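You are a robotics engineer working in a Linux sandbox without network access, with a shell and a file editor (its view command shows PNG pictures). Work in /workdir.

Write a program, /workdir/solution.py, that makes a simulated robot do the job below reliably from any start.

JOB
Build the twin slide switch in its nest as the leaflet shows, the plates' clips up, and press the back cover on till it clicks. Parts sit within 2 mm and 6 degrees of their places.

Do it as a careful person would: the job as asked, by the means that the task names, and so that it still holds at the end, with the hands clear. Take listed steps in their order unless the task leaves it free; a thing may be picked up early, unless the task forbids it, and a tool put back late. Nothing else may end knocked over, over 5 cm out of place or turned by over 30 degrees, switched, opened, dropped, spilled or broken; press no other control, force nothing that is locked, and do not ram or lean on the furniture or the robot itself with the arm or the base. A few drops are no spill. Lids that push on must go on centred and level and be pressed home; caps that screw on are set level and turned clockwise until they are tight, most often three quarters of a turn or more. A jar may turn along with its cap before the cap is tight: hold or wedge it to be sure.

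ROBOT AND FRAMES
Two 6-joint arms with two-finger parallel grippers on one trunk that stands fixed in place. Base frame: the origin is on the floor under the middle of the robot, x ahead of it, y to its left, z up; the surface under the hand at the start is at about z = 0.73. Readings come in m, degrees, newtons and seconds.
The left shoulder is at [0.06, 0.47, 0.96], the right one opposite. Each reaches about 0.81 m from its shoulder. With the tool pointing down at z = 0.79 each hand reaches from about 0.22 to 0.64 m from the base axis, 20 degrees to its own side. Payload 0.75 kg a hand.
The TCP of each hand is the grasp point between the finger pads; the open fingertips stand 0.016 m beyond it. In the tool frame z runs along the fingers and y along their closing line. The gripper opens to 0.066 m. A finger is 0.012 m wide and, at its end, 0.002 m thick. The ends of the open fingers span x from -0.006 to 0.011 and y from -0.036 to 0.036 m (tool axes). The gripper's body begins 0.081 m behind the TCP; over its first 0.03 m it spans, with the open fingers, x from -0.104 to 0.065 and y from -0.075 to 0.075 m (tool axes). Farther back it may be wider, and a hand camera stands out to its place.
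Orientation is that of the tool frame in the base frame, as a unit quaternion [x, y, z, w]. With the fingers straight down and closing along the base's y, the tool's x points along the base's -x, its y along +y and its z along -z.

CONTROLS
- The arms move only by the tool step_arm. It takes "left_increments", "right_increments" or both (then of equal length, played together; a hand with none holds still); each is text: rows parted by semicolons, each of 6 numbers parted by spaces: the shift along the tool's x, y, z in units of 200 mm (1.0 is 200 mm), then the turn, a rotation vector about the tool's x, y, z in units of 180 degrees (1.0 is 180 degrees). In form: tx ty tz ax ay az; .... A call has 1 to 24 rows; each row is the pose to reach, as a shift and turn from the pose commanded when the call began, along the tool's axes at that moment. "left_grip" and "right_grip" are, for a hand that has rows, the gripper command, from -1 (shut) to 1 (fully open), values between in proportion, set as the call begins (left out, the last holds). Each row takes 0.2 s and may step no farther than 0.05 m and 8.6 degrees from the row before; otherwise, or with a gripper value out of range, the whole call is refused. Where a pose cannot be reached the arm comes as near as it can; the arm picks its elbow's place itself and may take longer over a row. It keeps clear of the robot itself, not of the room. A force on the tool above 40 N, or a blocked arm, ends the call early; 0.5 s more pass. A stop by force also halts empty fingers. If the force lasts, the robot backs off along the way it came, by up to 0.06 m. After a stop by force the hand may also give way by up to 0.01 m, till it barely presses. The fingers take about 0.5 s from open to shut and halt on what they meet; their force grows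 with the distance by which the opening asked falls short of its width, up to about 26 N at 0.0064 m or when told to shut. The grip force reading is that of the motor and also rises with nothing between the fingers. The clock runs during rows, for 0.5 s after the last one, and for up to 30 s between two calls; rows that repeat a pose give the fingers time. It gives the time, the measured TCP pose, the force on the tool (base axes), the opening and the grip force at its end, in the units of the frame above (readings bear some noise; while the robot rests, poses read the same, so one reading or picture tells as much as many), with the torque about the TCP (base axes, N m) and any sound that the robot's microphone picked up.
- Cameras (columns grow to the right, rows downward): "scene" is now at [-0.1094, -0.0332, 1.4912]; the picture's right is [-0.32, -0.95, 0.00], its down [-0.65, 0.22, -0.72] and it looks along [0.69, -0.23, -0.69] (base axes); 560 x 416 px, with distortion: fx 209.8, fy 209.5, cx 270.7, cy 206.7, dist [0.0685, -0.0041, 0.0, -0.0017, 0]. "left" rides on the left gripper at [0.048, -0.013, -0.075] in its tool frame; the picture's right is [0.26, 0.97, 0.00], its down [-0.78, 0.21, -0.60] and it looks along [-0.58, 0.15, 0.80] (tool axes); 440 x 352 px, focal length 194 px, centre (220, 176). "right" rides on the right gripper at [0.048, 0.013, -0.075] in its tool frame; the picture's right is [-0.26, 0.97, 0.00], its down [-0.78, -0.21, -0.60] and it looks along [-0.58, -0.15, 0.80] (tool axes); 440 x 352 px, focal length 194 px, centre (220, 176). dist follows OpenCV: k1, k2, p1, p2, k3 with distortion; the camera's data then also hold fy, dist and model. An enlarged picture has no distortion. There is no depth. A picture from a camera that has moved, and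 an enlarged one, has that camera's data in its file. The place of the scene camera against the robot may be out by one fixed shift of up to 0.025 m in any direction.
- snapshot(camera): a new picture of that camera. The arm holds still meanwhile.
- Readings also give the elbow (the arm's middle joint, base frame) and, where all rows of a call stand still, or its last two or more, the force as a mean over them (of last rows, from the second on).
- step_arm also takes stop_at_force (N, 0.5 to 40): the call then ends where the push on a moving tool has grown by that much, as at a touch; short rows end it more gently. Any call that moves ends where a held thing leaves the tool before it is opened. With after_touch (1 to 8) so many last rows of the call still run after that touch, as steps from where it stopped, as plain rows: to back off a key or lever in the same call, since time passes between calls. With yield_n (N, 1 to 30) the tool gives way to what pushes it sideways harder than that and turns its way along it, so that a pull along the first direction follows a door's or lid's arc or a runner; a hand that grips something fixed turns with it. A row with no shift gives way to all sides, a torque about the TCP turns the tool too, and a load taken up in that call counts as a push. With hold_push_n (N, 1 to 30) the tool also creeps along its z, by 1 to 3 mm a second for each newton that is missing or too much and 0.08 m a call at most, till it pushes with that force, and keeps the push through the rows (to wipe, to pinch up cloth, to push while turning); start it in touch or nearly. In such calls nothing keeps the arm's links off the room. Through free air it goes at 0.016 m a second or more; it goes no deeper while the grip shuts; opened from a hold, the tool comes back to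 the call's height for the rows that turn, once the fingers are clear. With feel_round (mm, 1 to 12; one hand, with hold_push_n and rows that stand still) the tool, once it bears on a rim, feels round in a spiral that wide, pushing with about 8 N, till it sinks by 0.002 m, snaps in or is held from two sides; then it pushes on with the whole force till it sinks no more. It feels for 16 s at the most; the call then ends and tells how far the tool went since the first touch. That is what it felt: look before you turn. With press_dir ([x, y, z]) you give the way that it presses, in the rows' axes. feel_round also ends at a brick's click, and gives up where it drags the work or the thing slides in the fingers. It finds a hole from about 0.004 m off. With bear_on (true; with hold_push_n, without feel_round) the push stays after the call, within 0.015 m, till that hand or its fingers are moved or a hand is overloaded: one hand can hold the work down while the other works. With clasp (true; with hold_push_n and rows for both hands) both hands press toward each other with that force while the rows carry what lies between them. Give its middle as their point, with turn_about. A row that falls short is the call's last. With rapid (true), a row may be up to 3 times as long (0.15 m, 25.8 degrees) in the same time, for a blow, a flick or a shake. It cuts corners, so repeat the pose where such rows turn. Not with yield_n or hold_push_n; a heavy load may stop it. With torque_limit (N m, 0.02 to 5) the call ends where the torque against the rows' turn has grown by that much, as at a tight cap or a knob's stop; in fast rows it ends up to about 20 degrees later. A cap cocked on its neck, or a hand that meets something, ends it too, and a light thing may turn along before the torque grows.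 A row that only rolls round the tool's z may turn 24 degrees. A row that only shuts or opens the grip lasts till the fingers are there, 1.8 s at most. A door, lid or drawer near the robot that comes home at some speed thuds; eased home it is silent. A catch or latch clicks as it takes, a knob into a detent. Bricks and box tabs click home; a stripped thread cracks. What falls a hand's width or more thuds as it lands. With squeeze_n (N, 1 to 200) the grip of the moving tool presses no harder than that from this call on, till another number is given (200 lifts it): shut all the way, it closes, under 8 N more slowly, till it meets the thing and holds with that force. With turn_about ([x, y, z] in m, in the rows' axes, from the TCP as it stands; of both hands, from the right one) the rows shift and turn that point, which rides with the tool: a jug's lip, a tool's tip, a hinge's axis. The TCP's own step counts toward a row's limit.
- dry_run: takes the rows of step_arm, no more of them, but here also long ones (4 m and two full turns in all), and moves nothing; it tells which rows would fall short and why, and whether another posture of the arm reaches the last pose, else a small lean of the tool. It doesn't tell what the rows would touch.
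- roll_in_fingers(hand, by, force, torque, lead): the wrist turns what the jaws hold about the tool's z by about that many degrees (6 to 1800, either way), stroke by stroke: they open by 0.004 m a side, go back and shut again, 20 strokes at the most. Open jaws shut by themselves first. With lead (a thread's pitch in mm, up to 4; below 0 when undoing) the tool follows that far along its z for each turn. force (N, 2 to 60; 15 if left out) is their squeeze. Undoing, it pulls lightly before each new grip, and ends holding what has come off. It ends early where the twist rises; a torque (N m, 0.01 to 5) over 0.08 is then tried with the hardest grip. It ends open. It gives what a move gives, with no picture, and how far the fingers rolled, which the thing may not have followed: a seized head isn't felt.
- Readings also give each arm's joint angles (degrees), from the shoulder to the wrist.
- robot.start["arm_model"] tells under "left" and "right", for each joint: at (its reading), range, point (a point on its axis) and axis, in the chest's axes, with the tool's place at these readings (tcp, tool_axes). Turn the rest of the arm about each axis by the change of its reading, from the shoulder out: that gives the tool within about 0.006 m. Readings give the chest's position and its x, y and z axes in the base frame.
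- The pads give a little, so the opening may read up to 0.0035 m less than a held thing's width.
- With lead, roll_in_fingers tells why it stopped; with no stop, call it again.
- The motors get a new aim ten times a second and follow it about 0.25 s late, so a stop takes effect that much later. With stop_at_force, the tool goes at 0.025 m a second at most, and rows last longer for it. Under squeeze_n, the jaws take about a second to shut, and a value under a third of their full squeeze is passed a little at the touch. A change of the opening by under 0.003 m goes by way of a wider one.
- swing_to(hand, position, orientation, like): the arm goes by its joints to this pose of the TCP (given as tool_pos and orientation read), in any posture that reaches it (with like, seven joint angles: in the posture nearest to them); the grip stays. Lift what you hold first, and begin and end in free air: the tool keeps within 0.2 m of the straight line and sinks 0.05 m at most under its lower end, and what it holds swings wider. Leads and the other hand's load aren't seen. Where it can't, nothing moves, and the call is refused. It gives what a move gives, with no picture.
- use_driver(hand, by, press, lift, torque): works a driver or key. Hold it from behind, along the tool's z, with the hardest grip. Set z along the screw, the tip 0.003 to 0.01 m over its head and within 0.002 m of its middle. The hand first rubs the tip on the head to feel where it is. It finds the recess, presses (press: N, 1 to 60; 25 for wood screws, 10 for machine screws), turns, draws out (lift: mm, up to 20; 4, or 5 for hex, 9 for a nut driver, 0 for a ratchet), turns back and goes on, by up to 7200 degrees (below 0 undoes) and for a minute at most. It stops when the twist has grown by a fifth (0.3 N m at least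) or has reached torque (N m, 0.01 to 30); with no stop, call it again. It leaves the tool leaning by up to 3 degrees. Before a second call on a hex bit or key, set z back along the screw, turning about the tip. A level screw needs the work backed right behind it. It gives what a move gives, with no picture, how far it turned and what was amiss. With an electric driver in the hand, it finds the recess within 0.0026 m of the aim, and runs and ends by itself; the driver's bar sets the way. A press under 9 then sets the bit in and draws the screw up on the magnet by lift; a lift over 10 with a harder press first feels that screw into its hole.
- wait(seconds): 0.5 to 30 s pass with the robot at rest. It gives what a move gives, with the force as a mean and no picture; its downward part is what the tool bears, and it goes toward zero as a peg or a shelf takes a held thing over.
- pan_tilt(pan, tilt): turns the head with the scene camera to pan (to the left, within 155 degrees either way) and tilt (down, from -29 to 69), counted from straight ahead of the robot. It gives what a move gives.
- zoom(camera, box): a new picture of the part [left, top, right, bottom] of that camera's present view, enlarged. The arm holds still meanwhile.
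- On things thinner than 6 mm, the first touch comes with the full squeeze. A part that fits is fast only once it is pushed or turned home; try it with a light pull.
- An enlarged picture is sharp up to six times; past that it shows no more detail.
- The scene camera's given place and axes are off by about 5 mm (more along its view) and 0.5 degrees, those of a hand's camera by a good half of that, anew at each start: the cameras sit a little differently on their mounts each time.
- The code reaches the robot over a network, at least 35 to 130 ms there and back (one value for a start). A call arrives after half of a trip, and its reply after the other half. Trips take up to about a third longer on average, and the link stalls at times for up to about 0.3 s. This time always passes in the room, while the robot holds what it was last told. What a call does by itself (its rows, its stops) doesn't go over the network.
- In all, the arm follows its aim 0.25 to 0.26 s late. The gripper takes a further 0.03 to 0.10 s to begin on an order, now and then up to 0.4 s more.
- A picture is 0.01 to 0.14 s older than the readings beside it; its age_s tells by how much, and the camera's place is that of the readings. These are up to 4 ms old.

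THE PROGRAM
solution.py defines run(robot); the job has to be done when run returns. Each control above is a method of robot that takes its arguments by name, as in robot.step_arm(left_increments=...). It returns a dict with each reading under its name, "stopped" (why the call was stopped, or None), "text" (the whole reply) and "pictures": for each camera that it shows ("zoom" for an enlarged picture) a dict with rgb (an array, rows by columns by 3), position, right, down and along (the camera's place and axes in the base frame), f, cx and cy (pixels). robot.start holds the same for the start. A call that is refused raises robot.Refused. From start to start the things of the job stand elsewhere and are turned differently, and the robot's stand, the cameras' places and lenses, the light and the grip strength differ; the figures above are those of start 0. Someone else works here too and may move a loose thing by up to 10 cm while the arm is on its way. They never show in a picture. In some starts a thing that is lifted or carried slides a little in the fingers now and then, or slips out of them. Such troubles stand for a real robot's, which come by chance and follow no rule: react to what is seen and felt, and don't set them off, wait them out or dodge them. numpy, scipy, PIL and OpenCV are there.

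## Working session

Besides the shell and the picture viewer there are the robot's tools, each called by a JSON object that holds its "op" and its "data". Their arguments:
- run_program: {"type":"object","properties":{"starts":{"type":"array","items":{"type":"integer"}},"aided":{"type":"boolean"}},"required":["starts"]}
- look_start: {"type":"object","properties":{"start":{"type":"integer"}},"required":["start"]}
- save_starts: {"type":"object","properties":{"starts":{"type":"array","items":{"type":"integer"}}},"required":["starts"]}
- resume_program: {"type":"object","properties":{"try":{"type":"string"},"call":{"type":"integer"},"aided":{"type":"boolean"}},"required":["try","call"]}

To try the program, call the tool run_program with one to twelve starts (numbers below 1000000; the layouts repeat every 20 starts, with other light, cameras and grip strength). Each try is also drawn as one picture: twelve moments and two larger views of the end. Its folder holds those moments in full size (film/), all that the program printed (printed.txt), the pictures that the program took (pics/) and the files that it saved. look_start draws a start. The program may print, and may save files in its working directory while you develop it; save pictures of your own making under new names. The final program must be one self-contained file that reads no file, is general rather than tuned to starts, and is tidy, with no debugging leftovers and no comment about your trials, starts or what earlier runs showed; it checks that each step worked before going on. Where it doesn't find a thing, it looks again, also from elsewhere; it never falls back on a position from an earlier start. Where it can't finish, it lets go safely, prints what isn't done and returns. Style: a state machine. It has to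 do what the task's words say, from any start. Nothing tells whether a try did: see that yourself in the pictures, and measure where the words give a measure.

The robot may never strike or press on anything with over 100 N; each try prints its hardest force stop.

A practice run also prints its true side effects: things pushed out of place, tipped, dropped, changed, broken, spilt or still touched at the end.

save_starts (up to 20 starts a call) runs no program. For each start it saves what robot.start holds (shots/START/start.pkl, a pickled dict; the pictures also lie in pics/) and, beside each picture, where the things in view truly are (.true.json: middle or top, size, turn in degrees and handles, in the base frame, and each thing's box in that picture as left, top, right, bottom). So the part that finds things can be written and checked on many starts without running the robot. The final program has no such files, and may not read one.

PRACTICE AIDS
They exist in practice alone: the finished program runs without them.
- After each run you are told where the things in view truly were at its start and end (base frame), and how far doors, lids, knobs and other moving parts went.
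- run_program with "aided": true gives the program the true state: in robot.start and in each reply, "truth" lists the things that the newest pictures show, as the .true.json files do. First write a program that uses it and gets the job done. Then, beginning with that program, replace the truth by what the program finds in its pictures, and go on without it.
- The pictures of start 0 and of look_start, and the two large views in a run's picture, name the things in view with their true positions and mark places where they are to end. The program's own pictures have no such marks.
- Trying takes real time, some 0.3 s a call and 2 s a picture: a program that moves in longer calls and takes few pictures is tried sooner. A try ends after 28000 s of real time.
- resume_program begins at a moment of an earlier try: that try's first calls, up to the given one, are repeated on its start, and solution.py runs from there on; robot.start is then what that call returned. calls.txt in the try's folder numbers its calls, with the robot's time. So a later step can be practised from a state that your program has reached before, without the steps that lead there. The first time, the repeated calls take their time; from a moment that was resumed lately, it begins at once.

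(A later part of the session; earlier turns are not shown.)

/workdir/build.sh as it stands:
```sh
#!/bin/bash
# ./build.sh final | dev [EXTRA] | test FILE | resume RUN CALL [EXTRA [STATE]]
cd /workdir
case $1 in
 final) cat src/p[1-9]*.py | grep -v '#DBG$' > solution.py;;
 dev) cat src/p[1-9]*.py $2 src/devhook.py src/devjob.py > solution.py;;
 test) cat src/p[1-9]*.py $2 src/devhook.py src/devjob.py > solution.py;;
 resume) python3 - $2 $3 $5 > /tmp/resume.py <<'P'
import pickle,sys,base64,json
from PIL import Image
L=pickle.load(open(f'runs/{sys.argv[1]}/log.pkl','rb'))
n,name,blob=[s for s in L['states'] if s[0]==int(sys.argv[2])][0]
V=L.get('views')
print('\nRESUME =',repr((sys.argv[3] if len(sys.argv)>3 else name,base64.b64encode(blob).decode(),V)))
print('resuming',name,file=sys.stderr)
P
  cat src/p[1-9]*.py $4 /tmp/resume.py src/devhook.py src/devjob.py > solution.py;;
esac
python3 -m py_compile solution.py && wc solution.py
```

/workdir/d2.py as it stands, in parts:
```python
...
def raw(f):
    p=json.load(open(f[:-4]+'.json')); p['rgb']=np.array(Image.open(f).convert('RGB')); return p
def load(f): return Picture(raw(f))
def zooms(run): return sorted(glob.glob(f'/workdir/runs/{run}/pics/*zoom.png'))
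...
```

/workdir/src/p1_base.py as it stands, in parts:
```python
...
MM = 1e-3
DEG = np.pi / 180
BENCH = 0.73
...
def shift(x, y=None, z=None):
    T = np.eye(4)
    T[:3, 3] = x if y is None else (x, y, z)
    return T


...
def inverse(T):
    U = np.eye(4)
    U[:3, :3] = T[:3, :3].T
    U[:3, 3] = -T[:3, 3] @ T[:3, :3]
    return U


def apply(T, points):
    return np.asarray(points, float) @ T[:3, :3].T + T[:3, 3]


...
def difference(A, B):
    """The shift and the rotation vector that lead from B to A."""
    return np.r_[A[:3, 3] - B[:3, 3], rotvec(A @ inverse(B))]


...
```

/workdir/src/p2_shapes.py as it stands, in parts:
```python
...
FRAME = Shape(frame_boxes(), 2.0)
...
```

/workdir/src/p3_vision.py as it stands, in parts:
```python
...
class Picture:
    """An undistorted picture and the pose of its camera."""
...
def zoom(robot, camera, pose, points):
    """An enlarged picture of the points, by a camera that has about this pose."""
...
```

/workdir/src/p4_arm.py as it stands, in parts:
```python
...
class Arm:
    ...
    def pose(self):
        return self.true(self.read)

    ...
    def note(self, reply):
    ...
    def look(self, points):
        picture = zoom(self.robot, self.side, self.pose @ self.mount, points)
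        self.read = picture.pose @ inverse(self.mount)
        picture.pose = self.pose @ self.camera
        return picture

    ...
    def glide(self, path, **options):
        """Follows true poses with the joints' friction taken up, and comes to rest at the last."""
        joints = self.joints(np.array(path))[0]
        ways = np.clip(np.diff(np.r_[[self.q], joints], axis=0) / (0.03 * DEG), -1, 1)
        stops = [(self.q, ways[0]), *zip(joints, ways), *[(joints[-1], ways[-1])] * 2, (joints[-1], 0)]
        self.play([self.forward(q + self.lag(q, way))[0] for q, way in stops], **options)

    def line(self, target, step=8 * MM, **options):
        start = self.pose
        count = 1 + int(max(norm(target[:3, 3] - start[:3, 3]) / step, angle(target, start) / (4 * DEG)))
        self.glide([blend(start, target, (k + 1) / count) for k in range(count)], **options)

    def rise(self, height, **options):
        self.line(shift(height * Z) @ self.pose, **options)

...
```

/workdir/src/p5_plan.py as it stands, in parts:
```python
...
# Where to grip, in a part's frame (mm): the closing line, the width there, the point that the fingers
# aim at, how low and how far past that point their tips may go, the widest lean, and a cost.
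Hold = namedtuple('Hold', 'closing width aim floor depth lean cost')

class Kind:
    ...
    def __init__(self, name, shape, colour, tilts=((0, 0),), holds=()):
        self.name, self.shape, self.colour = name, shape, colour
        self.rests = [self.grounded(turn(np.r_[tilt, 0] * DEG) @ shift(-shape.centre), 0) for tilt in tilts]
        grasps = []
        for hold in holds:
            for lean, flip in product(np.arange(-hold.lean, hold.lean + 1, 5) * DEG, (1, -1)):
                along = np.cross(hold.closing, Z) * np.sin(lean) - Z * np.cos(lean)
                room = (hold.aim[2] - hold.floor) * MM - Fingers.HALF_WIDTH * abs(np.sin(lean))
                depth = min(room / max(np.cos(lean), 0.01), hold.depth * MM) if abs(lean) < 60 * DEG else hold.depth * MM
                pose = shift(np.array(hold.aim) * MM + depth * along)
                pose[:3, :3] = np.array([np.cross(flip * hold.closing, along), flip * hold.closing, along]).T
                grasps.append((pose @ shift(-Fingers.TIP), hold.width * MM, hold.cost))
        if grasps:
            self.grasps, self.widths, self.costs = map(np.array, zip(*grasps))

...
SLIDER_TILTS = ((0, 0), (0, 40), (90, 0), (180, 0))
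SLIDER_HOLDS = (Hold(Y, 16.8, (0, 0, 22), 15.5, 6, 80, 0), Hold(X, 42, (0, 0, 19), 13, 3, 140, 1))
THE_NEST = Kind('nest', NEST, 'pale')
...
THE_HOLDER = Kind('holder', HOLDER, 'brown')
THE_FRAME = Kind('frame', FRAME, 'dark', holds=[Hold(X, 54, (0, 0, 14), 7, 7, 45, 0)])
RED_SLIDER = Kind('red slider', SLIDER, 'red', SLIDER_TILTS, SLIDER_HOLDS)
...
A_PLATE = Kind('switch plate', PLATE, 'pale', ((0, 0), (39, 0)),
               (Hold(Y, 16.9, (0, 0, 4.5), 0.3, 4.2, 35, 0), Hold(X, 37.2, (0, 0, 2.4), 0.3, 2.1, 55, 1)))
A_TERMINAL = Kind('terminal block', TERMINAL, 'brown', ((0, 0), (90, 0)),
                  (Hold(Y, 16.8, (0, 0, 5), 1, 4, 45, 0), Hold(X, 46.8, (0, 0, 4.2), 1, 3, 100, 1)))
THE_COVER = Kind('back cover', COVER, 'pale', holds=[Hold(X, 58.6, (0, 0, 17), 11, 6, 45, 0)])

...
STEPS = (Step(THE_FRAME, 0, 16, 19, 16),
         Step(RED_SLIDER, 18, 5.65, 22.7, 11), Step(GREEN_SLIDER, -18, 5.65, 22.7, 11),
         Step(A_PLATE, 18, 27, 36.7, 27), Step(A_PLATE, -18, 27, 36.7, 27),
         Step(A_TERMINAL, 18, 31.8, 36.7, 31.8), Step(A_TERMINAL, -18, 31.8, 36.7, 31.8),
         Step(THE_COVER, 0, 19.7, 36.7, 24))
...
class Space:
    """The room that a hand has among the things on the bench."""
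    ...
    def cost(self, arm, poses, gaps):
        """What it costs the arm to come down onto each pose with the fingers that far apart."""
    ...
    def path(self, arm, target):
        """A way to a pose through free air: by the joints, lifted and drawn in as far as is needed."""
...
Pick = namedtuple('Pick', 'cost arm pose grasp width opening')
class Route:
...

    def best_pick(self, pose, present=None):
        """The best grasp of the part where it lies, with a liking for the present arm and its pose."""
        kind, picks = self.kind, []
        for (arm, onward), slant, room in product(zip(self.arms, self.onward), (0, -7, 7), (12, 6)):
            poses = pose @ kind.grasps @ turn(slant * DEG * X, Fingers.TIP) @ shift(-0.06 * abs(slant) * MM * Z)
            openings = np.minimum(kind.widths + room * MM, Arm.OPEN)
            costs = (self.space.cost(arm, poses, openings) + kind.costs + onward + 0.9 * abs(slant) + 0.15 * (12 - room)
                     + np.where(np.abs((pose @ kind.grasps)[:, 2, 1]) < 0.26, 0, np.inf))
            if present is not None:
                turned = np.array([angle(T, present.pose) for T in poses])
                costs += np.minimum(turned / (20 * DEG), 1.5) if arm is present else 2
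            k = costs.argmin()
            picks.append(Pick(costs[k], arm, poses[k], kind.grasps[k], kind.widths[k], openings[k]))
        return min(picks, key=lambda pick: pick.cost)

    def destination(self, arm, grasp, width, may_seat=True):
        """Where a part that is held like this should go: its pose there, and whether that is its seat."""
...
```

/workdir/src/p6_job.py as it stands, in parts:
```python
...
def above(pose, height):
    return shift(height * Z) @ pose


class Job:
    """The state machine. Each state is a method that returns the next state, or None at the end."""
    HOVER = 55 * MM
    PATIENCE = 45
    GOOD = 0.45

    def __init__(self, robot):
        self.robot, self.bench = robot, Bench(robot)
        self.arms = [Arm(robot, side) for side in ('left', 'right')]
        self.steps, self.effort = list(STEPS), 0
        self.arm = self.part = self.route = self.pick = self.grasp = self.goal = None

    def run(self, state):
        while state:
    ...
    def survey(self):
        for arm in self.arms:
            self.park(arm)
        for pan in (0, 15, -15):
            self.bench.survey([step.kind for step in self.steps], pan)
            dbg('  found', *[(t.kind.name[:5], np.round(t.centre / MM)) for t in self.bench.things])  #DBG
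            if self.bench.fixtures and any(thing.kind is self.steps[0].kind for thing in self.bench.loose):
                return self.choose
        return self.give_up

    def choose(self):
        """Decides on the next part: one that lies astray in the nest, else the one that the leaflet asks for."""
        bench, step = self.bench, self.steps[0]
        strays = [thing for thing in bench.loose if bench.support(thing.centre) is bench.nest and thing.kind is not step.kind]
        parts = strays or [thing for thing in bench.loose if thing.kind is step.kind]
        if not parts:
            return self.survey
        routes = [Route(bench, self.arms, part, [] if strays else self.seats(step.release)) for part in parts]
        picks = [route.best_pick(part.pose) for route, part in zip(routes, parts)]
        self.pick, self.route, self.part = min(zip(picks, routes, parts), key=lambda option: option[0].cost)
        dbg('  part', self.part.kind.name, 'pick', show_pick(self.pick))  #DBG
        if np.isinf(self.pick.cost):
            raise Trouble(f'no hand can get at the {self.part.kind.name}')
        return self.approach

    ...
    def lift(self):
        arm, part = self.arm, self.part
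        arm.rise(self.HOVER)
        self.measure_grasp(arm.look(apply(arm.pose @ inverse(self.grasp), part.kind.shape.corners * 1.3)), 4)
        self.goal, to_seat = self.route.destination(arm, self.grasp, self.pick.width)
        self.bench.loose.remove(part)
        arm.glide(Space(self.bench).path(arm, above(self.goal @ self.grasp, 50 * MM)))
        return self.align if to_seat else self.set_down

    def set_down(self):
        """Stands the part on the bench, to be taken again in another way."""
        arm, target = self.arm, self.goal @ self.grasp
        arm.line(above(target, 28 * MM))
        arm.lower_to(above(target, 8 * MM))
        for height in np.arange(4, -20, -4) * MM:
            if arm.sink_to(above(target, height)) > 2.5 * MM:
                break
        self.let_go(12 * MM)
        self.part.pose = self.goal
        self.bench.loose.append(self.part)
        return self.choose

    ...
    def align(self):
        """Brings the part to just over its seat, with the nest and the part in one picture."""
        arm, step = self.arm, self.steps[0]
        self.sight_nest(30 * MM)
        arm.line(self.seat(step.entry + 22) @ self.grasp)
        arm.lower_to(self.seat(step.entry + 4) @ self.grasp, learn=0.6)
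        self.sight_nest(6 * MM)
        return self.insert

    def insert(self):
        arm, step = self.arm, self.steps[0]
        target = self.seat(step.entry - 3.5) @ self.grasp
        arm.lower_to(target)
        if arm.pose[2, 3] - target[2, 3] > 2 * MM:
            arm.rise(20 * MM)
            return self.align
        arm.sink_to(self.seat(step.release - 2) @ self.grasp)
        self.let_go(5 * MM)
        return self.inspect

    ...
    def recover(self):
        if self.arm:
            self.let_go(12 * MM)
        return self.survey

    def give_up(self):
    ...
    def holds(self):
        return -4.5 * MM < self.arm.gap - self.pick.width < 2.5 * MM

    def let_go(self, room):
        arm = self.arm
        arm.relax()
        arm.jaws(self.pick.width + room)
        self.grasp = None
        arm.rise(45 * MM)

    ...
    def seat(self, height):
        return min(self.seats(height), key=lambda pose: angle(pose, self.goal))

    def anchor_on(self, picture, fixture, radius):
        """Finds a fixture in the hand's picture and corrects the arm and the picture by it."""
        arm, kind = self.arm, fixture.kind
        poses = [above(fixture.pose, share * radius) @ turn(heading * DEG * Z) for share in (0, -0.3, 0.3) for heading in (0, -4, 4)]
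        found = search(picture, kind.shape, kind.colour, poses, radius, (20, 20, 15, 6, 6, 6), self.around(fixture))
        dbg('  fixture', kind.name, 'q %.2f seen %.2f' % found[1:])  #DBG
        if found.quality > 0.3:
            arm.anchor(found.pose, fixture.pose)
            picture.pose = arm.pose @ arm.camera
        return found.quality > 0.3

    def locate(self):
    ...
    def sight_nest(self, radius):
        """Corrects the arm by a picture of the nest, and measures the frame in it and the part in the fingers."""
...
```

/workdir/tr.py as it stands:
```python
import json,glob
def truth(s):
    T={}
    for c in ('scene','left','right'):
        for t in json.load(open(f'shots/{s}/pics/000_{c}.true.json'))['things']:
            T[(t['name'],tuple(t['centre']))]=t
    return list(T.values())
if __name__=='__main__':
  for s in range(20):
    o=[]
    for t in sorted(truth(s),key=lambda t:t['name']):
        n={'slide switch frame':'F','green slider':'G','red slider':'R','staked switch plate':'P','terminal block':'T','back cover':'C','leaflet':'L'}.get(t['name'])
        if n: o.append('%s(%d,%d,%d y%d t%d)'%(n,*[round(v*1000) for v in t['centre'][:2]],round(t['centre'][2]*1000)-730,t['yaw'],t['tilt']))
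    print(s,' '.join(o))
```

View /tmp/m.png

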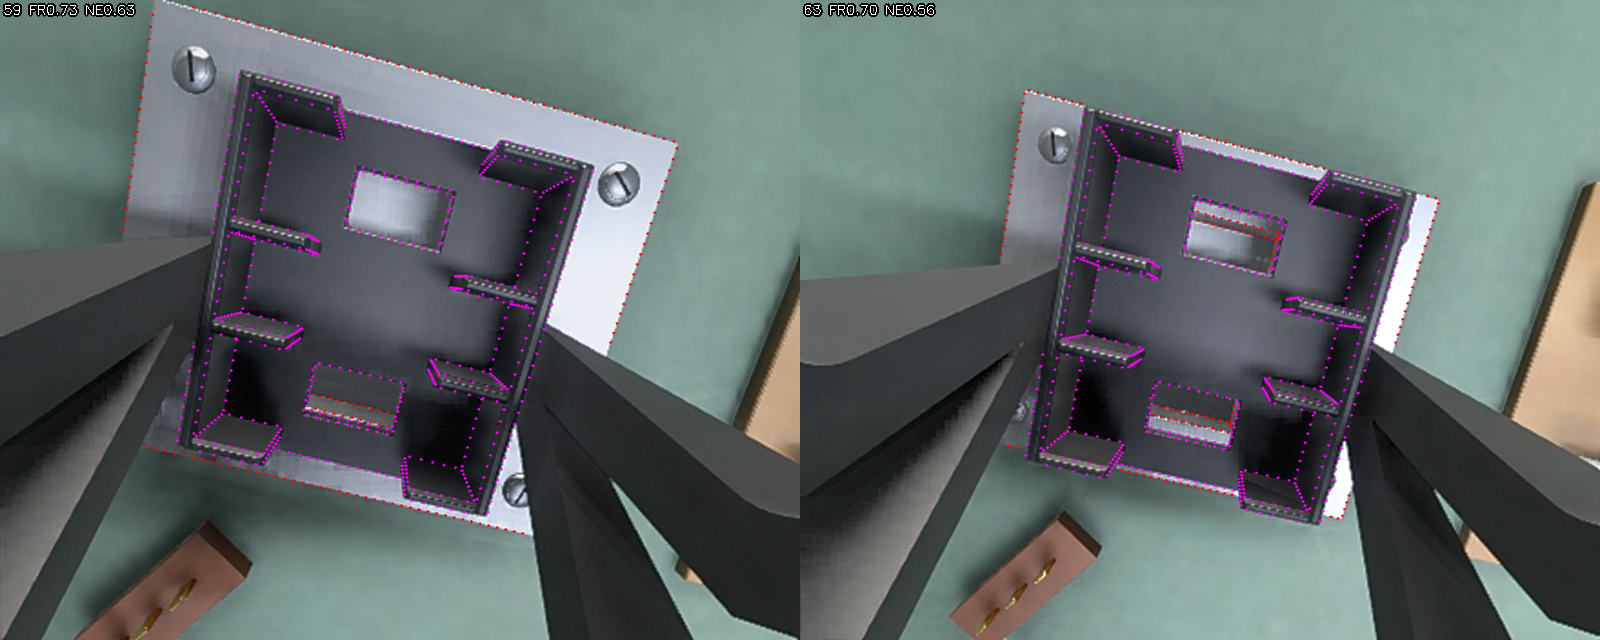

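```bash
cd /workdir; cat > an14.py <<'E'
from d2 import *
run=sys.argv[1]; L=pickle.load(open(f'runs/{run}/log.pkl','rb')); C=L['calls']
Zs=dict(zip([n for n,c in enumerate(C) if c[0]=='zoom'],zooms(run)))
def read(r):
    T=shift(r['left_tool_pos']); T[:3,:3]=Rotation.from_quat(r['left_orientation']).as_matrix(); return T
mount=inverse(read(C[0][2]))@load(f'runs/{run}/pics/000_left.png').pose
for tag in sorted({r['tag'] for r in L['fits']})[:40]:
    F=[r for r in L['fits'] if r['tag']==tag]
    f=[r for r in F if r['shape']=='FRAME']; n=[r for r in F if r['shape']=='NEST']
    if not f or not n or tag<25: continue
    f=f[-1]; n=n[-1]; tz=lambda k:[x for x in C[k][2]['truth'] if 'frame' in x['name']][0]['centre'][2]*1000-730
    rel=inverse(n['pose'])@f['pose']; c=apply(rel,FRAME.centre)/MM
    p=raw(Zs[tag]); T=Picture(p).pose@inverse(mount)
    print(tag,C[tag-1][0],'age',p['age_s'],'moved',difference(T,read(C[tag-1][2]))[:3]/MM,'seen z %.1f'%c[2],'truth before/at',tz(tag-1),tz(tag),'read z before/at %.1f %.1f'%(C[tag-1][2]['left_tool_pos'][2]*1000-742,T[2,3]*1000-742))
E
python3 an14.py 021_start14 | head -24
```

```text
31 step_arm age 0.092 moved [-1.74 -0.87 -1.39] seen z 78.0 truth before/at 77.0 75.0 read z before/at 77.2 75.8
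35 swing_to age 0.093 moved [-1.21 -1.18 -0.52] seen z 33.6 truth before/at 32.0 31.0 read z before/at 32.5 32.0
39 step_arm age 0.096 moved [-1.71 -0.52  0.26] seen z 49.5 truth before/at 49.0 49.0 read z before/at 49.1 49.4
43 swing_to age 0.117 moved [-1.23 -1.27 -0.23] seen z 33.5 truth before/at 31.0 30.0 read z before/at 31.1 30.9
47 step_arm age 0.12 moved [-1.35 -1.27 -0.43] seen z 55.1 truth before/at 54.0 54.0 read z before/at 54.2 53.8
51 swing_to age 0.121 moved [-1.62 -0.86 -0.86] seen z 34.7 truth before/at 31.0 31.0 read z before/at 31.6 30.7
55 step_arm age 0.111 moved [-1.4  -0.94 -0.41] seen z 51.3 truth before/at 50.0 50.0 read z before/at 50.3 49.9
59 swing_to age 0.121 moved [-1.25 -1.12 -0.73] seen z 34.8 truth before/at 31.0 30.0 read z before/at 31.1 30.4
63 step_arm age 0.105 moved [-1.49 -0.38  0.47] seen z 54.2 truth before/at 53.0 54.0 read z before/at 52.7 53.2
67 swing_to age 0.109 moved [-1.29 -1.09 -0.62] seen z 35.2 truth before/at 32.0 31.0 read z before/at 32.0 31.4
71 step_arm age 0.122 moved [-1.58 -0.44 -0.74] seen z 46.1 truth before/at 45.0 45.0 read z before/at 45.2 44.5
75 swing_to age 0.113 moved [-1.27 -1.03 -0.68] seen z 35.0 truth before/at 32.0 31.0 read z before/at 31.6 30.9
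79 step_arm age 0.103 moved [-0.94 -1.2  -0.35] seen z 48.2 truth before/at 47.0 47.0 read z before/at 46.7 46.3
83 swing_to age 0.097 moved [-1.4  -0.91 -0.99] seen z 34.5 truth before/at 32.0 32.0 read z before/at 31.9 30.9
87 step_arm age 0.094 moved [-1.33 -1.05 -0.44] seen z 46.7 truth before/at 46.0 46.0 read z before/at 45.5 45.1
91 swing_to age 0.091 moved [-1.41 -1.2  -0.74] seen z 34.2 truth before/at 32.0 32.0 read z before/at 31.9 31.2
95 step_arm age 0.104 moved [-1.34 -1.01 -0.26] seen z 50.7 truth before/at 50.0 50.0 read z before/at 48.9 48.6
99 swing_to age 0.115 moved [-1.15 -0.88 -0.74] seen z 35.0 truth before/at 32.0 31.0 read z before/at 31.0 30.3
103 step_arm age 0.115 moved [-1.04 -1.08 -0.18] seen z 51.7 truth before/at 51.0 51.0 read z before/at 49.7 49.5
107 swing_to age 0.115 moved [-1.13 -0.62 -0.58] seen z 34.2 truth before/at 31.0 31.0 read z before/at 30.5 29.9
111 step_arm age 0.112 moved [-1.41 -0.37 -0.23] seen z 48.4 truth before/at 47.0 47.0 read z before/at 46.4 46.2
115 swing_to age 0.109 moved [-1.59 -1.14 -0.85] seen z 35.1 truth before/at 32.0 32.0 read z before/at 31.4 30.5
119 step_arm age 0.113 moved [-0.94 -1.27 -0.46] seen z 51.1 truth before/at 50.0 50.0 read z before/at 49.0 48.5
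123 swing_to age 0.117 moved [-1.3  -0.86 -0.54] seen z 35.1 truth before/at 32.0 31.0 read z before/at 30.8 30.3
```

```bash
cd /workdir; cat > an15.py <<'E'
from d2 import *
for run in sys.argv[1:]:
  L=pickle.load(open(f'runs/{run}/log.pkl','rb')); C=L['calls']
  Zs=dict(zip([n for n,c in enumerate(C) if c[0]=='zoom'],zooms(run)))
  def read(r,s):
    T=shift(r[s+'_tool_pos']); T[:3,:3]=Rotation.from_quat(r[s+'_orientation']).as_matrix(); return T
  mount={s:inverse(read(C[0][2],s))@load(f'runs/{run}/pics/000_{s}.png').pose for s in('left','right')}
  print(run,mount['left'][:3,3]/MM,mount['right'][:3,3]/MM)
  for tag in list(Zs)[:30]:
    s=C[tag][1]['camera']
    if s=='scene' or C[tag-1][0]=='zoom': continue
    R=read(C[tag-1][2],s); P=load(Zs[tag]).pose; E=R@mount[s]
    print(tag,s,C[tag-1][0],'base',difference(P,E)/np.repeat([MM,DEG],3),'tool',difference(inverse(R)@P,mount[s])/np.repeat([MM,DEG],3),'x axis',R[:3,0])
E
python3 an15.py 021_start14 021_start10 | head -40
```

```text
021_start14 [ 48.97 -13.25 -74.65] [ 48.07  12.75 -74.65]
2 left swing_to base [-0.05 -0.1   0.    0.07 -0.03  0.02] tool [ 0.05 -0.1  -0.   -0.07 -0.03 -0.02] x axis [-1.    0.    0.01]
4 right swing_to base [ 0.05 -0.15 -0.08  0.01 -0.03  0.01] tool [-0.05 -0.15  0.08 -0.01 -0.03 -0.01] x axis [-1.   -0.    0.01]
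21 left step_arm base [-1.    0.44  0.02 -0.07 -0.06  0.06] tool [-0.15  1.06 -0.21  0.09  0.04 -0.03] x axis [-0.25 -0.91  0.34]
23 left step_arm base [-0.92  0.82 -0.02 -0.04  0.01 -0.08] tool [-0.52  1.09 -0.26 -0.03  0.05  0.07] x axis [-0.26 -0.91  0.33]
28 left step_arm base [-0.99  0.51 -0.2  -0.08  0.02 -0.15] tool [-0.28  1.1  -0.01 -0.05  0.1   0.13] x axis [-0.25 -0.91  0.34]
31 left step_arm base [-1.86 -0.56 -1.37 -0.22 -0.08 -0.06] tool [-2.19  0.68  0.6  -0.22  0.08 -0.03] x axis [ 0.94 -0.02  0.33]
35 left swing_to base [-1.31 -1.05 -0.5  -0.1  -0.06 -0.04] tool [-1.38  1.07 -0.11 -0.1   0.06 -0.  ] x axis [ 0.95 -0.02  0.32]
39 left step_arm base [-1.71 -0.51  0.26  0.    0.01  0.03] tool [-1.49  0.41 -0.91  0.01 -0.01 -0.03] x axis [ 0.94 -0.02  0.35]
43 left swing_to base [-1.34 -1.15 -0.2  -0.1  -0.07 -0.11] tool [-1.29  1.14 -0.45 -0.13  0.09  0.05] x axis [ 0.94 -0.04  0.34]
47 left step_arm base [-1.38 -0.92 -0.44 -0.22 -0.02  0.02] tool [-1.42  0.95 -0.23 -0.19  0.01 -0.1 ] x axis [ 0.93 -0.03  0.37]
51 left swing_to base [-1.68 -0.77 -0.85 -0.06 -0.04 -0.02] tool [-1.85  0.86  0.04 -0.06  0.04 -0.01] x axis [ 0.93 -0.04  0.38]
55 left step_arm base [-1.55 -0.64 -0.39 -0.22 -0.1  -0.13] tool [-1.56  0.66 -0.31 -0.25  0.12  0.03] x axis [ 0.92 -0.04  0.38]
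59 left swing_to base [-1.24 -0.82 -0.74 -0.21  0.01 -0.11] tool [-1.39  0.9   0.09 -0.24  0.01  0.02] x axis [ 0.92 -0.04  0.39]
63 left step_arm base [-1.35 -0.55  0.45  0.1   0.09 -0.07] tool [-1.03  0.48 -1.01  0.06 -0.08  0.11] x axis [ 0.91 -0.04  0.4 ]
67 left swing_to base [-1.5  -1.03 -0.59 -0.05 -0.14 -0.08] tool [-1.56  1.09 -0.21 -0.07  0.14  0.03] x axis [ 0.91 -0.05  0.4 ]
71 left step_arm base [-1.72 -0.16 -0.72 -0.2  -0.1  -0.13] tool [-1.86  0.25 -0.1  -0.23  0.11  0.02] x axis [ 0.91 -0.05  0.42]
75 left swing_to base [-1.34 -0.85 -0.67 -0.14 -0.05 -0.15] tool [-1.45  0.93 -0.08 -0.18  0.07  0.07] x axis [ 0.9  -0.06  0.43]
79 left step_arm base [-1.12 -0.89 -0.34 -0.21 -0.12 -0.07] tool [-1.11  0.92 -0.29 -0.21  0.13 -0.04] x axis [ 0.9  -0.05  0.44]
83 left swing_to base [-1.58 -0.76 -0.98 -0.1  -0.12 -0.06] tool [-1.81  0.87  0.09 -0.11  0.12 -0.  ] x axis [ 0.9  -0.05  0.44]
87 left step_arm base [-1.38 -0.88 -0.44 -0.12 -0.03 -0.06] tool [-1.38  0.93 -0.34 -0.13  0.04 -0.  ] x axis [ 0.89 -0.06  0.45]
91 left swing_to base [-1.55 -1.04 -0.73 -0.11 -0.09 -0.09] tool [-1.64  1.13 -0.16 -0.14  0.1   0.02] x axis [ 0.89 -0.06  0.44]
95 left step_arm base [-1.44 -0.76 -0.25 -0.16 -0.07 -0.02] tool [-1.35  0.79 -0.53 -0.15  0.07 -0.07] x axis [ 0.88 -0.06  0.47]
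021_start10 [ 48.82 -13.65 -74.75] [ 48.25  12.45 -74.84]
2 left swing_to base [ 0.   -0.05  0.13  0.02 -0.07  0.01] tool [ 0.   -0.05 -0.13 -0.02 -0.07 -0.01] x axis [-1.    0.    0.01]
4 right swing_to base [ 0.   -0.    0.   -0.02  0.02  0.01] tool [ 0.    0.    0.    0.02  0.02 -0.01] x axis [-1.    0.    0.01]
22 left step_arm base [-1.19 -1.19  0.18 -0.13 -0.15  0.17] tool [-0.45  1.58 -0.4   0.03  0.19 -0.18] x axis [ 0.82 -0.38  0.42]
24 left step_arm base [-1.33 -1.57 -0.15 -0.09 -0.02 -0.05] tool [-0.49  2.   -0.06 -0.08  0.06  0.01] x axis [ 0.8  -0.4   0.45]
29 left step_arm base [-1.22 -1.44 -0.11 -0.12 -0.03 -0.02] tool [-0.37  1.85 -0.08 -0.09  0.08 -0.02] x axis [ 0.78 -0.44  0.44]
31 left step_arm base [-1.18 -1.92 -0.41 -0.1  -0.15 -0.03] tool [-1.21  1.94 -0.13 -0.1   0.15 -0.02] x axis [ 0.9  -0.01  0.44]
```

```bash
cd /workdir
python3 - <<'E'
s=open('src/p4_arm.py').read()
s=s.replace("""        picture = zoom(self.robot, self.side, self.pose @ self.mount, points)
        self.read = picture.pose @ inverse(self.mount)
""","""        self.note(self.robot.wait(seconds=0.5))
        picture = zoom(self.robot, self.side, self.pose @ self.mount, points)
""")
open('src/p4_arm.py','w').write(s)
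s=open('src/p5_plan.py').read()
s=s.replace("""# aim at, how low and how far past that point their tips may go, the widest lean, and a cost.
Hold = namedtuple('Hold', 'closing width aim floor depth lean cost')""","""# aim at, how low and how far past that point their tips may go, the range of leans (degrees, counted
# toward the camera's side), and a cost.
Hold = namedtuple('Hold', 'closing width aim floor depth leans cost')""")
s=s.replace("""np.arange(-hold.lean, hold.lean + 1, 5) * DEG, (1, -1)):
                along = np.cross(hold.closing, Z) * np.sin(lean) - Z * np.cos(lean)""","""np.arange(hold.leans[0], hold.leans[1] + 1, 5) * DEG, (1, -1)):
                along = np.cross(flip * hold.closing, Z) * np.sin(lean) - Z * np.cos(lean)""")
s=s.replace("15.5, 6, 80, 0)","15.5, 6, (-80, 80), 0)").replace("13, 3, 140, 1)","13, 3, (-140, 140), 1)").replace("7, 7, 45, 0)","7, 7, (-45, 45), 0)")
s=s.replace("4.2, 35, 0), Hold(X, 37.2, (0, 0, 2.4), 0.3, 2.1, 55, 1)","4.2, (-35, 35), 0), Hold(X, 37.2, (0, 0, 2.4), 0.3, 2.1, (-55, 55), 1)")
s=s.replace("1, 4, 45, 0), Hold(X, 46.8, (0, 0, 4.2), 1, 3, 100, 1)","1, 4, (-45, 45), 0), Hold(X, 46.8, (0, 0, 4.2), 1, 3, (-100, 100), 1)").replace("11, 6, 45, 0)","11, 6, (5, 45), 0)")
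open('src/p5_plan.py','w').write(s)
s=open('src/p6_job.py').read()
s=s.replace("""        picks = [route.best_pick(part.pose) for route, part in zip(routes, parts)]
""","""        picks = [min(route.best_pick(part.pose), route.best_pick(above(part.pose, 20 * MM), doubt=50), key=lambda pick: pick.cost)
                 for route, part in zip(routes, parts)]
""")
s=s.replace("""        self.goal, to_seat = self.route.destination(arm, self.grasp, self.pick.width)
        self.bench.loose.remove(part)
        arm.glide(Space(self.bench).path(arm, above(self.goal @ self.grasp, 50 * MM)))
        return self.align if to_seat else self.set_down

    def set_down(self):
        \"\"\"Stands the part on the bench, to be taken again in another way.\"\"\"
        arm, target = self.arm, self.goal @ self.grasp
        arm.line(above(target, 28 * MM))
""","""        self.bench.loose.remove(part)
        self.tries = 0
        return self.carry

    def carry(self):
        \"\"\"Takes the part to over its seat, or to a free spot if it can't be seated as it is held.\"\"\"
        arm, bench = self.arm, self.bench
        self.goal, to_seat = self.route.destination(arm, self.grasp, self.pick.width, self.tries < self.TRIES)
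        top = max(apply(thing.pose, thing.kind.shape.corners)[..., 2].max() for thing in [bench.nest] + bench.seated)
        arm.glide(Space(bench).path(arm, above(self.goal @ self.grasp, top + 22 * MM - self.goal[2, 3] if to_seat else 30 * MM)))
        return self.align if to_seat else self.set_down

    def set_down(self):
        \"\"\"Stands the part on the bench, to be taken again in another way.\"\"\"
        arm, target = self.arm, self.goal @ self.grasp
""")
s=s.replace("""        arm, step = self.arm, self.steps[0]
        self.sight_nest(30 * MM)
        arm.line(self.seat(step.entry + 22) @ self.grasp)
        arm.lower_to""","""        arm, step = self.arm, self.steps[0]
        self.tries += 1
        self.sight_nest(25 * MM if self.tries == 1 else 10 * MM)
        arm.line(self.seat(step.entry + 22) @ self.grasp)
        arm.lower_to""")
s=s.replace("""            arm.rise(20 * MM)
            return self.align
""","""            arm.rise(20 * MM)
            return self.align if self.tries < self.TRIES else self.recover
""")
s=s.replace("""        if self.arm:
            self.let_go(12 * MM)
        return self.survey
""","""        if self.grasp is not None and self.holds() and self.part not in self.bench.loose:
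            self.tries += 1
            self.arm.rise(20 * MM)
            return self.carry
        if self.arm and self.arm.pose[2, 3] < BENCH + 0.15:
            self.let_go(12 * MM)
        return self.survey
""")
s=s.replace("    PATIENCE = 45\n","    PATIENCE = 45\n    TRIES = 4\n").replace("self.steps, self.effort = list(STEPS), 0","self.steps, self.effort, self.tries = list(STEPS), 0, 0")
s=s.replace("if found.quality > 0.3:\n","if found.quality > 0.25:\n").replace("return found.quality > 0.3\n","return found.quality > 0.25\n")
open('src/p6_job.py','w').write(s)
s=open('src/p5_plan.py').read()
s=s.replace("def best_pick(self, pose, present=None):","def best_pick(self, pose, present=None, doubt=0):").replace("picks.append(Pick(costs[k],","picks.append(Pick(costs[k] + doubt,")
open('src/p5_plan.py','w').write(s)
E
python3 - <<'E'
from d2 import *
for g in THE_COVER.grasps[::5]: print(g[:3,0], apply(g,[.048,0,-.075])/MM)
E
sed -i "s/\*\[(t.kind.name\[:5\], np.round(t.centre \/ MM)) for t in self.bench.things\])/*['%s%s' % (t.kind.name[:3], np.round(t.centre \/ MM).astype(int)) for t in self.bench.things])/" src/p6_job.py
./build.sh dev
```

```text
[ 0.    1.   -0.09] [ 0.   52.17 98.17]
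[ 0.   -0.97 -0.26] [  0.   -65.65  88.55]
[ 0.    0.87 -0.5 ] [ 0.   82.33 69.81]
[ 0.   -0.77 -0.64] [  0.  -90.5  55. ]
 1330  8813 70222 solution.py
```

{"op": "run_program", "data": {"starts": [10,14,3], "aided": true}}

```text
start 10: the program ran to its end; ended at 276 s after 195 calls; force stops 0; side effects: sl frame is still touched; picture: runs/022_start10/film.png
truly, at the start (base frame, m): slide switch frame middle [0.356, 0.07, 0.74], turned 65.0 degrees; green slider middle [0.395, 0.251, 0.742], turned -99.0 degrees; red slider middle [0.465, 0.116, 0.742], turned -77.0 degrees; staked switch plate middle [0.471, -0.105, 0.746], turned -90.0 degrees; terminal block middle [0.619, -0.131, 0.739], turned 12.0 degrees; staked switch plate middle [0.519, -0.105, 0.746], turned -90.0 degrees; terminal block middle [0.341, -0.098, 0.739], turned -150.0 degrees; back cover middle [0.56, -0.28, 0.742], turned -71.0 degrees; nest insert middle [0.465, -0.395, 0.737], turned -94.0 degrees; guide pillar middle [0.65, -0.34, 0.78], turned -90.0 degrees
truly, at the end (base frame, m): slide switch frame middle [0.491, 0.019, 0.778], turned 90.0 degrees; green slider middle [0.395, 0.251, 0.742], turned -99.0 degrees; red slider middle [0.465, 0.116, 0.742], turned -77.0 degrees; staked switch plate middle [0.471, -0.105, 0.746], turned -90.0 degrees; terminal block middle [0.619, -0.131, 0.739], turned 12.0 degrees; staked switch plate middle [0.519, -0.105, 0.746], turned -90.0 degrees; terminal block middle [0.341, -0.098, 0.739], turned -150.0 degrees; back cover middle [0.56, -0.28, 0.742], turned -71.0 degrees; leaflet middle [0.775, -0.053, 0.863], turned -95.0 degrees; die spring middle [0.46, -0.695, 0.752], turned -90.0 degrees;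 nest insert middle [0.465, -0.395, 0.737], turned -94.0 degrees; guide pillar middle [0.65, -0.34, 0.78], turned -90.0 degrees; die spring middle [0.46, -0.76, 0.752], turned -90.0 degrees; guide pillar middle [0.65, -0.38, 0.78], turned -90.0 degrees
Not done: frame, red slider, green slider, switch plate, switch plate, terminal block, terminal block, back cover

start 14: the program ran to its end; ended at 270 s after 186 calls; force stops 0; side effects: sl frame is still touched; picture: runs/022_start14/film.png
truly, at the start (base frame, m): slide switch frame middle [0.571, 0.126, 0.74], turned 164.0 degrees; green slider middle [0.548, 0.382, 0.742], turned 85.0 degrees; red slider middle [0.354, 0.179, 0.742], turned 119.0 degrees; staked switch plate middle [0.471, -0.105, 0.746], turned -90.0 degrees; terminal block middle [0.585, -0.23, 0.739], turned 151.0 degrees; staked switch plate middle [0.519, -0.105, 0.746], turned -90.0 degrees; terminal block middle [0.402, 0.054, 0.739], turned -35.0 degrees; back cover middle [0.351, -0.231, 0.742], turned -23.0 degrees; nest insert middle [0.465, -0.395, 0.737], turned -94.0 degrees
truly, at the end (base frame, m): slide switch frame middle [0.492, 0.019, 0.779], turned -90.0 degrees; red slider middle [0.354, 0.179, 0.742], turned 119.0 degrees; staked switch plate middle [0.471, -0.105, 0.746], turned -90.0 degrees; terminal block middle [0.585, -0.23, 0.739], turned 151.0 degrees; staked switch plate middle [0.519, -0.105, 0.746], turned -90.0 degrees; terminal block middle [0.402, 0.054, 0.739], turned -35.0 degrees; back cover middle [0.351, -0.231, 0.742], turned -23.0 degrees; leaflet middle [0.766, -0.077, 0.863], turned -95.0 degrees; die spring middle [0.46, -0.695, 0.752], turned -90.0 degrees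; guide pillar middle [0.65, -0.34, 0.78], turned -90.0 degrees; nest insert middle [0.465, -0.395, 0.737], turned -94.0 degrees; die spring middle [0.46, -0.76, 0.752], turned -90.0 degrees; guide pillar middle [0.65, -0.38, 0.78], turned -90.0 degrees
Not done: frame, red slider, green slider, switch plate, switch plate, terminal block, terminal block, back cover

start 3: the program ran to its end; ended at 291 s after 186 calls; force stops 0; side effects: sl frame is still touched; picture: runs/022_start3/film.png
truly, at the start (base frame, m): slide switch frame middle [0.59, 0.296, 0.74], turned -119.0 degrees; green slider middle [0.505, 0.08, 0.742], turned -33.0 degrees; red slider middle [0.588, 0.145, 0.742], turned 111.0 degrees; staked switch plate middle [0.47, -0.148, 0.746], turned -83.0 degrees; terminal block middle [0.504, -0.312, 0.739], turned -156.0 degrees; staked switch plate middle [0.519, -0.162, 0.746], turned -88.0 degrees; terminal block middle [0.402, -0.091, 0.739], turned -66.0 degrees; back cover middle [0.304, -0.165, 0.742], turned 137.0 degrees; nest insert middle [0.465, -0.445, 0.737], turned -94.0 degrees; guide pillar middle [0.65, -0.39, 0.78], turned -90.0 degrees; guide pillar middle [0.65, -0.43, 0.78], turned -90.0 degrees
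truly, at the end (base frame, m): slide switch frame middle [0.494, -0.027, 0.778], turned 90.0 degrees; green slider middle [0.505, 0.08, 0.742], turned -33.0 degrees; red slider middle [0.588, 0.145, 0.742], turned 111.0 degrees; staked switch plate middle [0.47, -0.148, 0.746], turned -83.0 degrees; terminal block middle [0.504, -0.312, 0.739], turned -156.0 degrees; staked switch plate middle [0.519, -0.162, 0.746], turned -88.0 degrees; terminal block middle [0.402, -0.091, 0.739], turned -66.0 degrees; back cover middle [0.304, -0.165, 0.742], turned 137.0 degrees; leaflet middle [0.784, -0.057, 0.863], turned -97.0 degrees; guide pillar middle [0.65, -0.39, 0.78], turned -90.0 degrees; nest insert middle [0.465, -0.445, 0.737], turned -94.0 degrees; guide pillar middle [0.65, -0.43, 0.78], turned -90.0 degrees
Not done: frame, red slider, green slider, switch plate, switch plate, terminal block, terminal block, back cover
```

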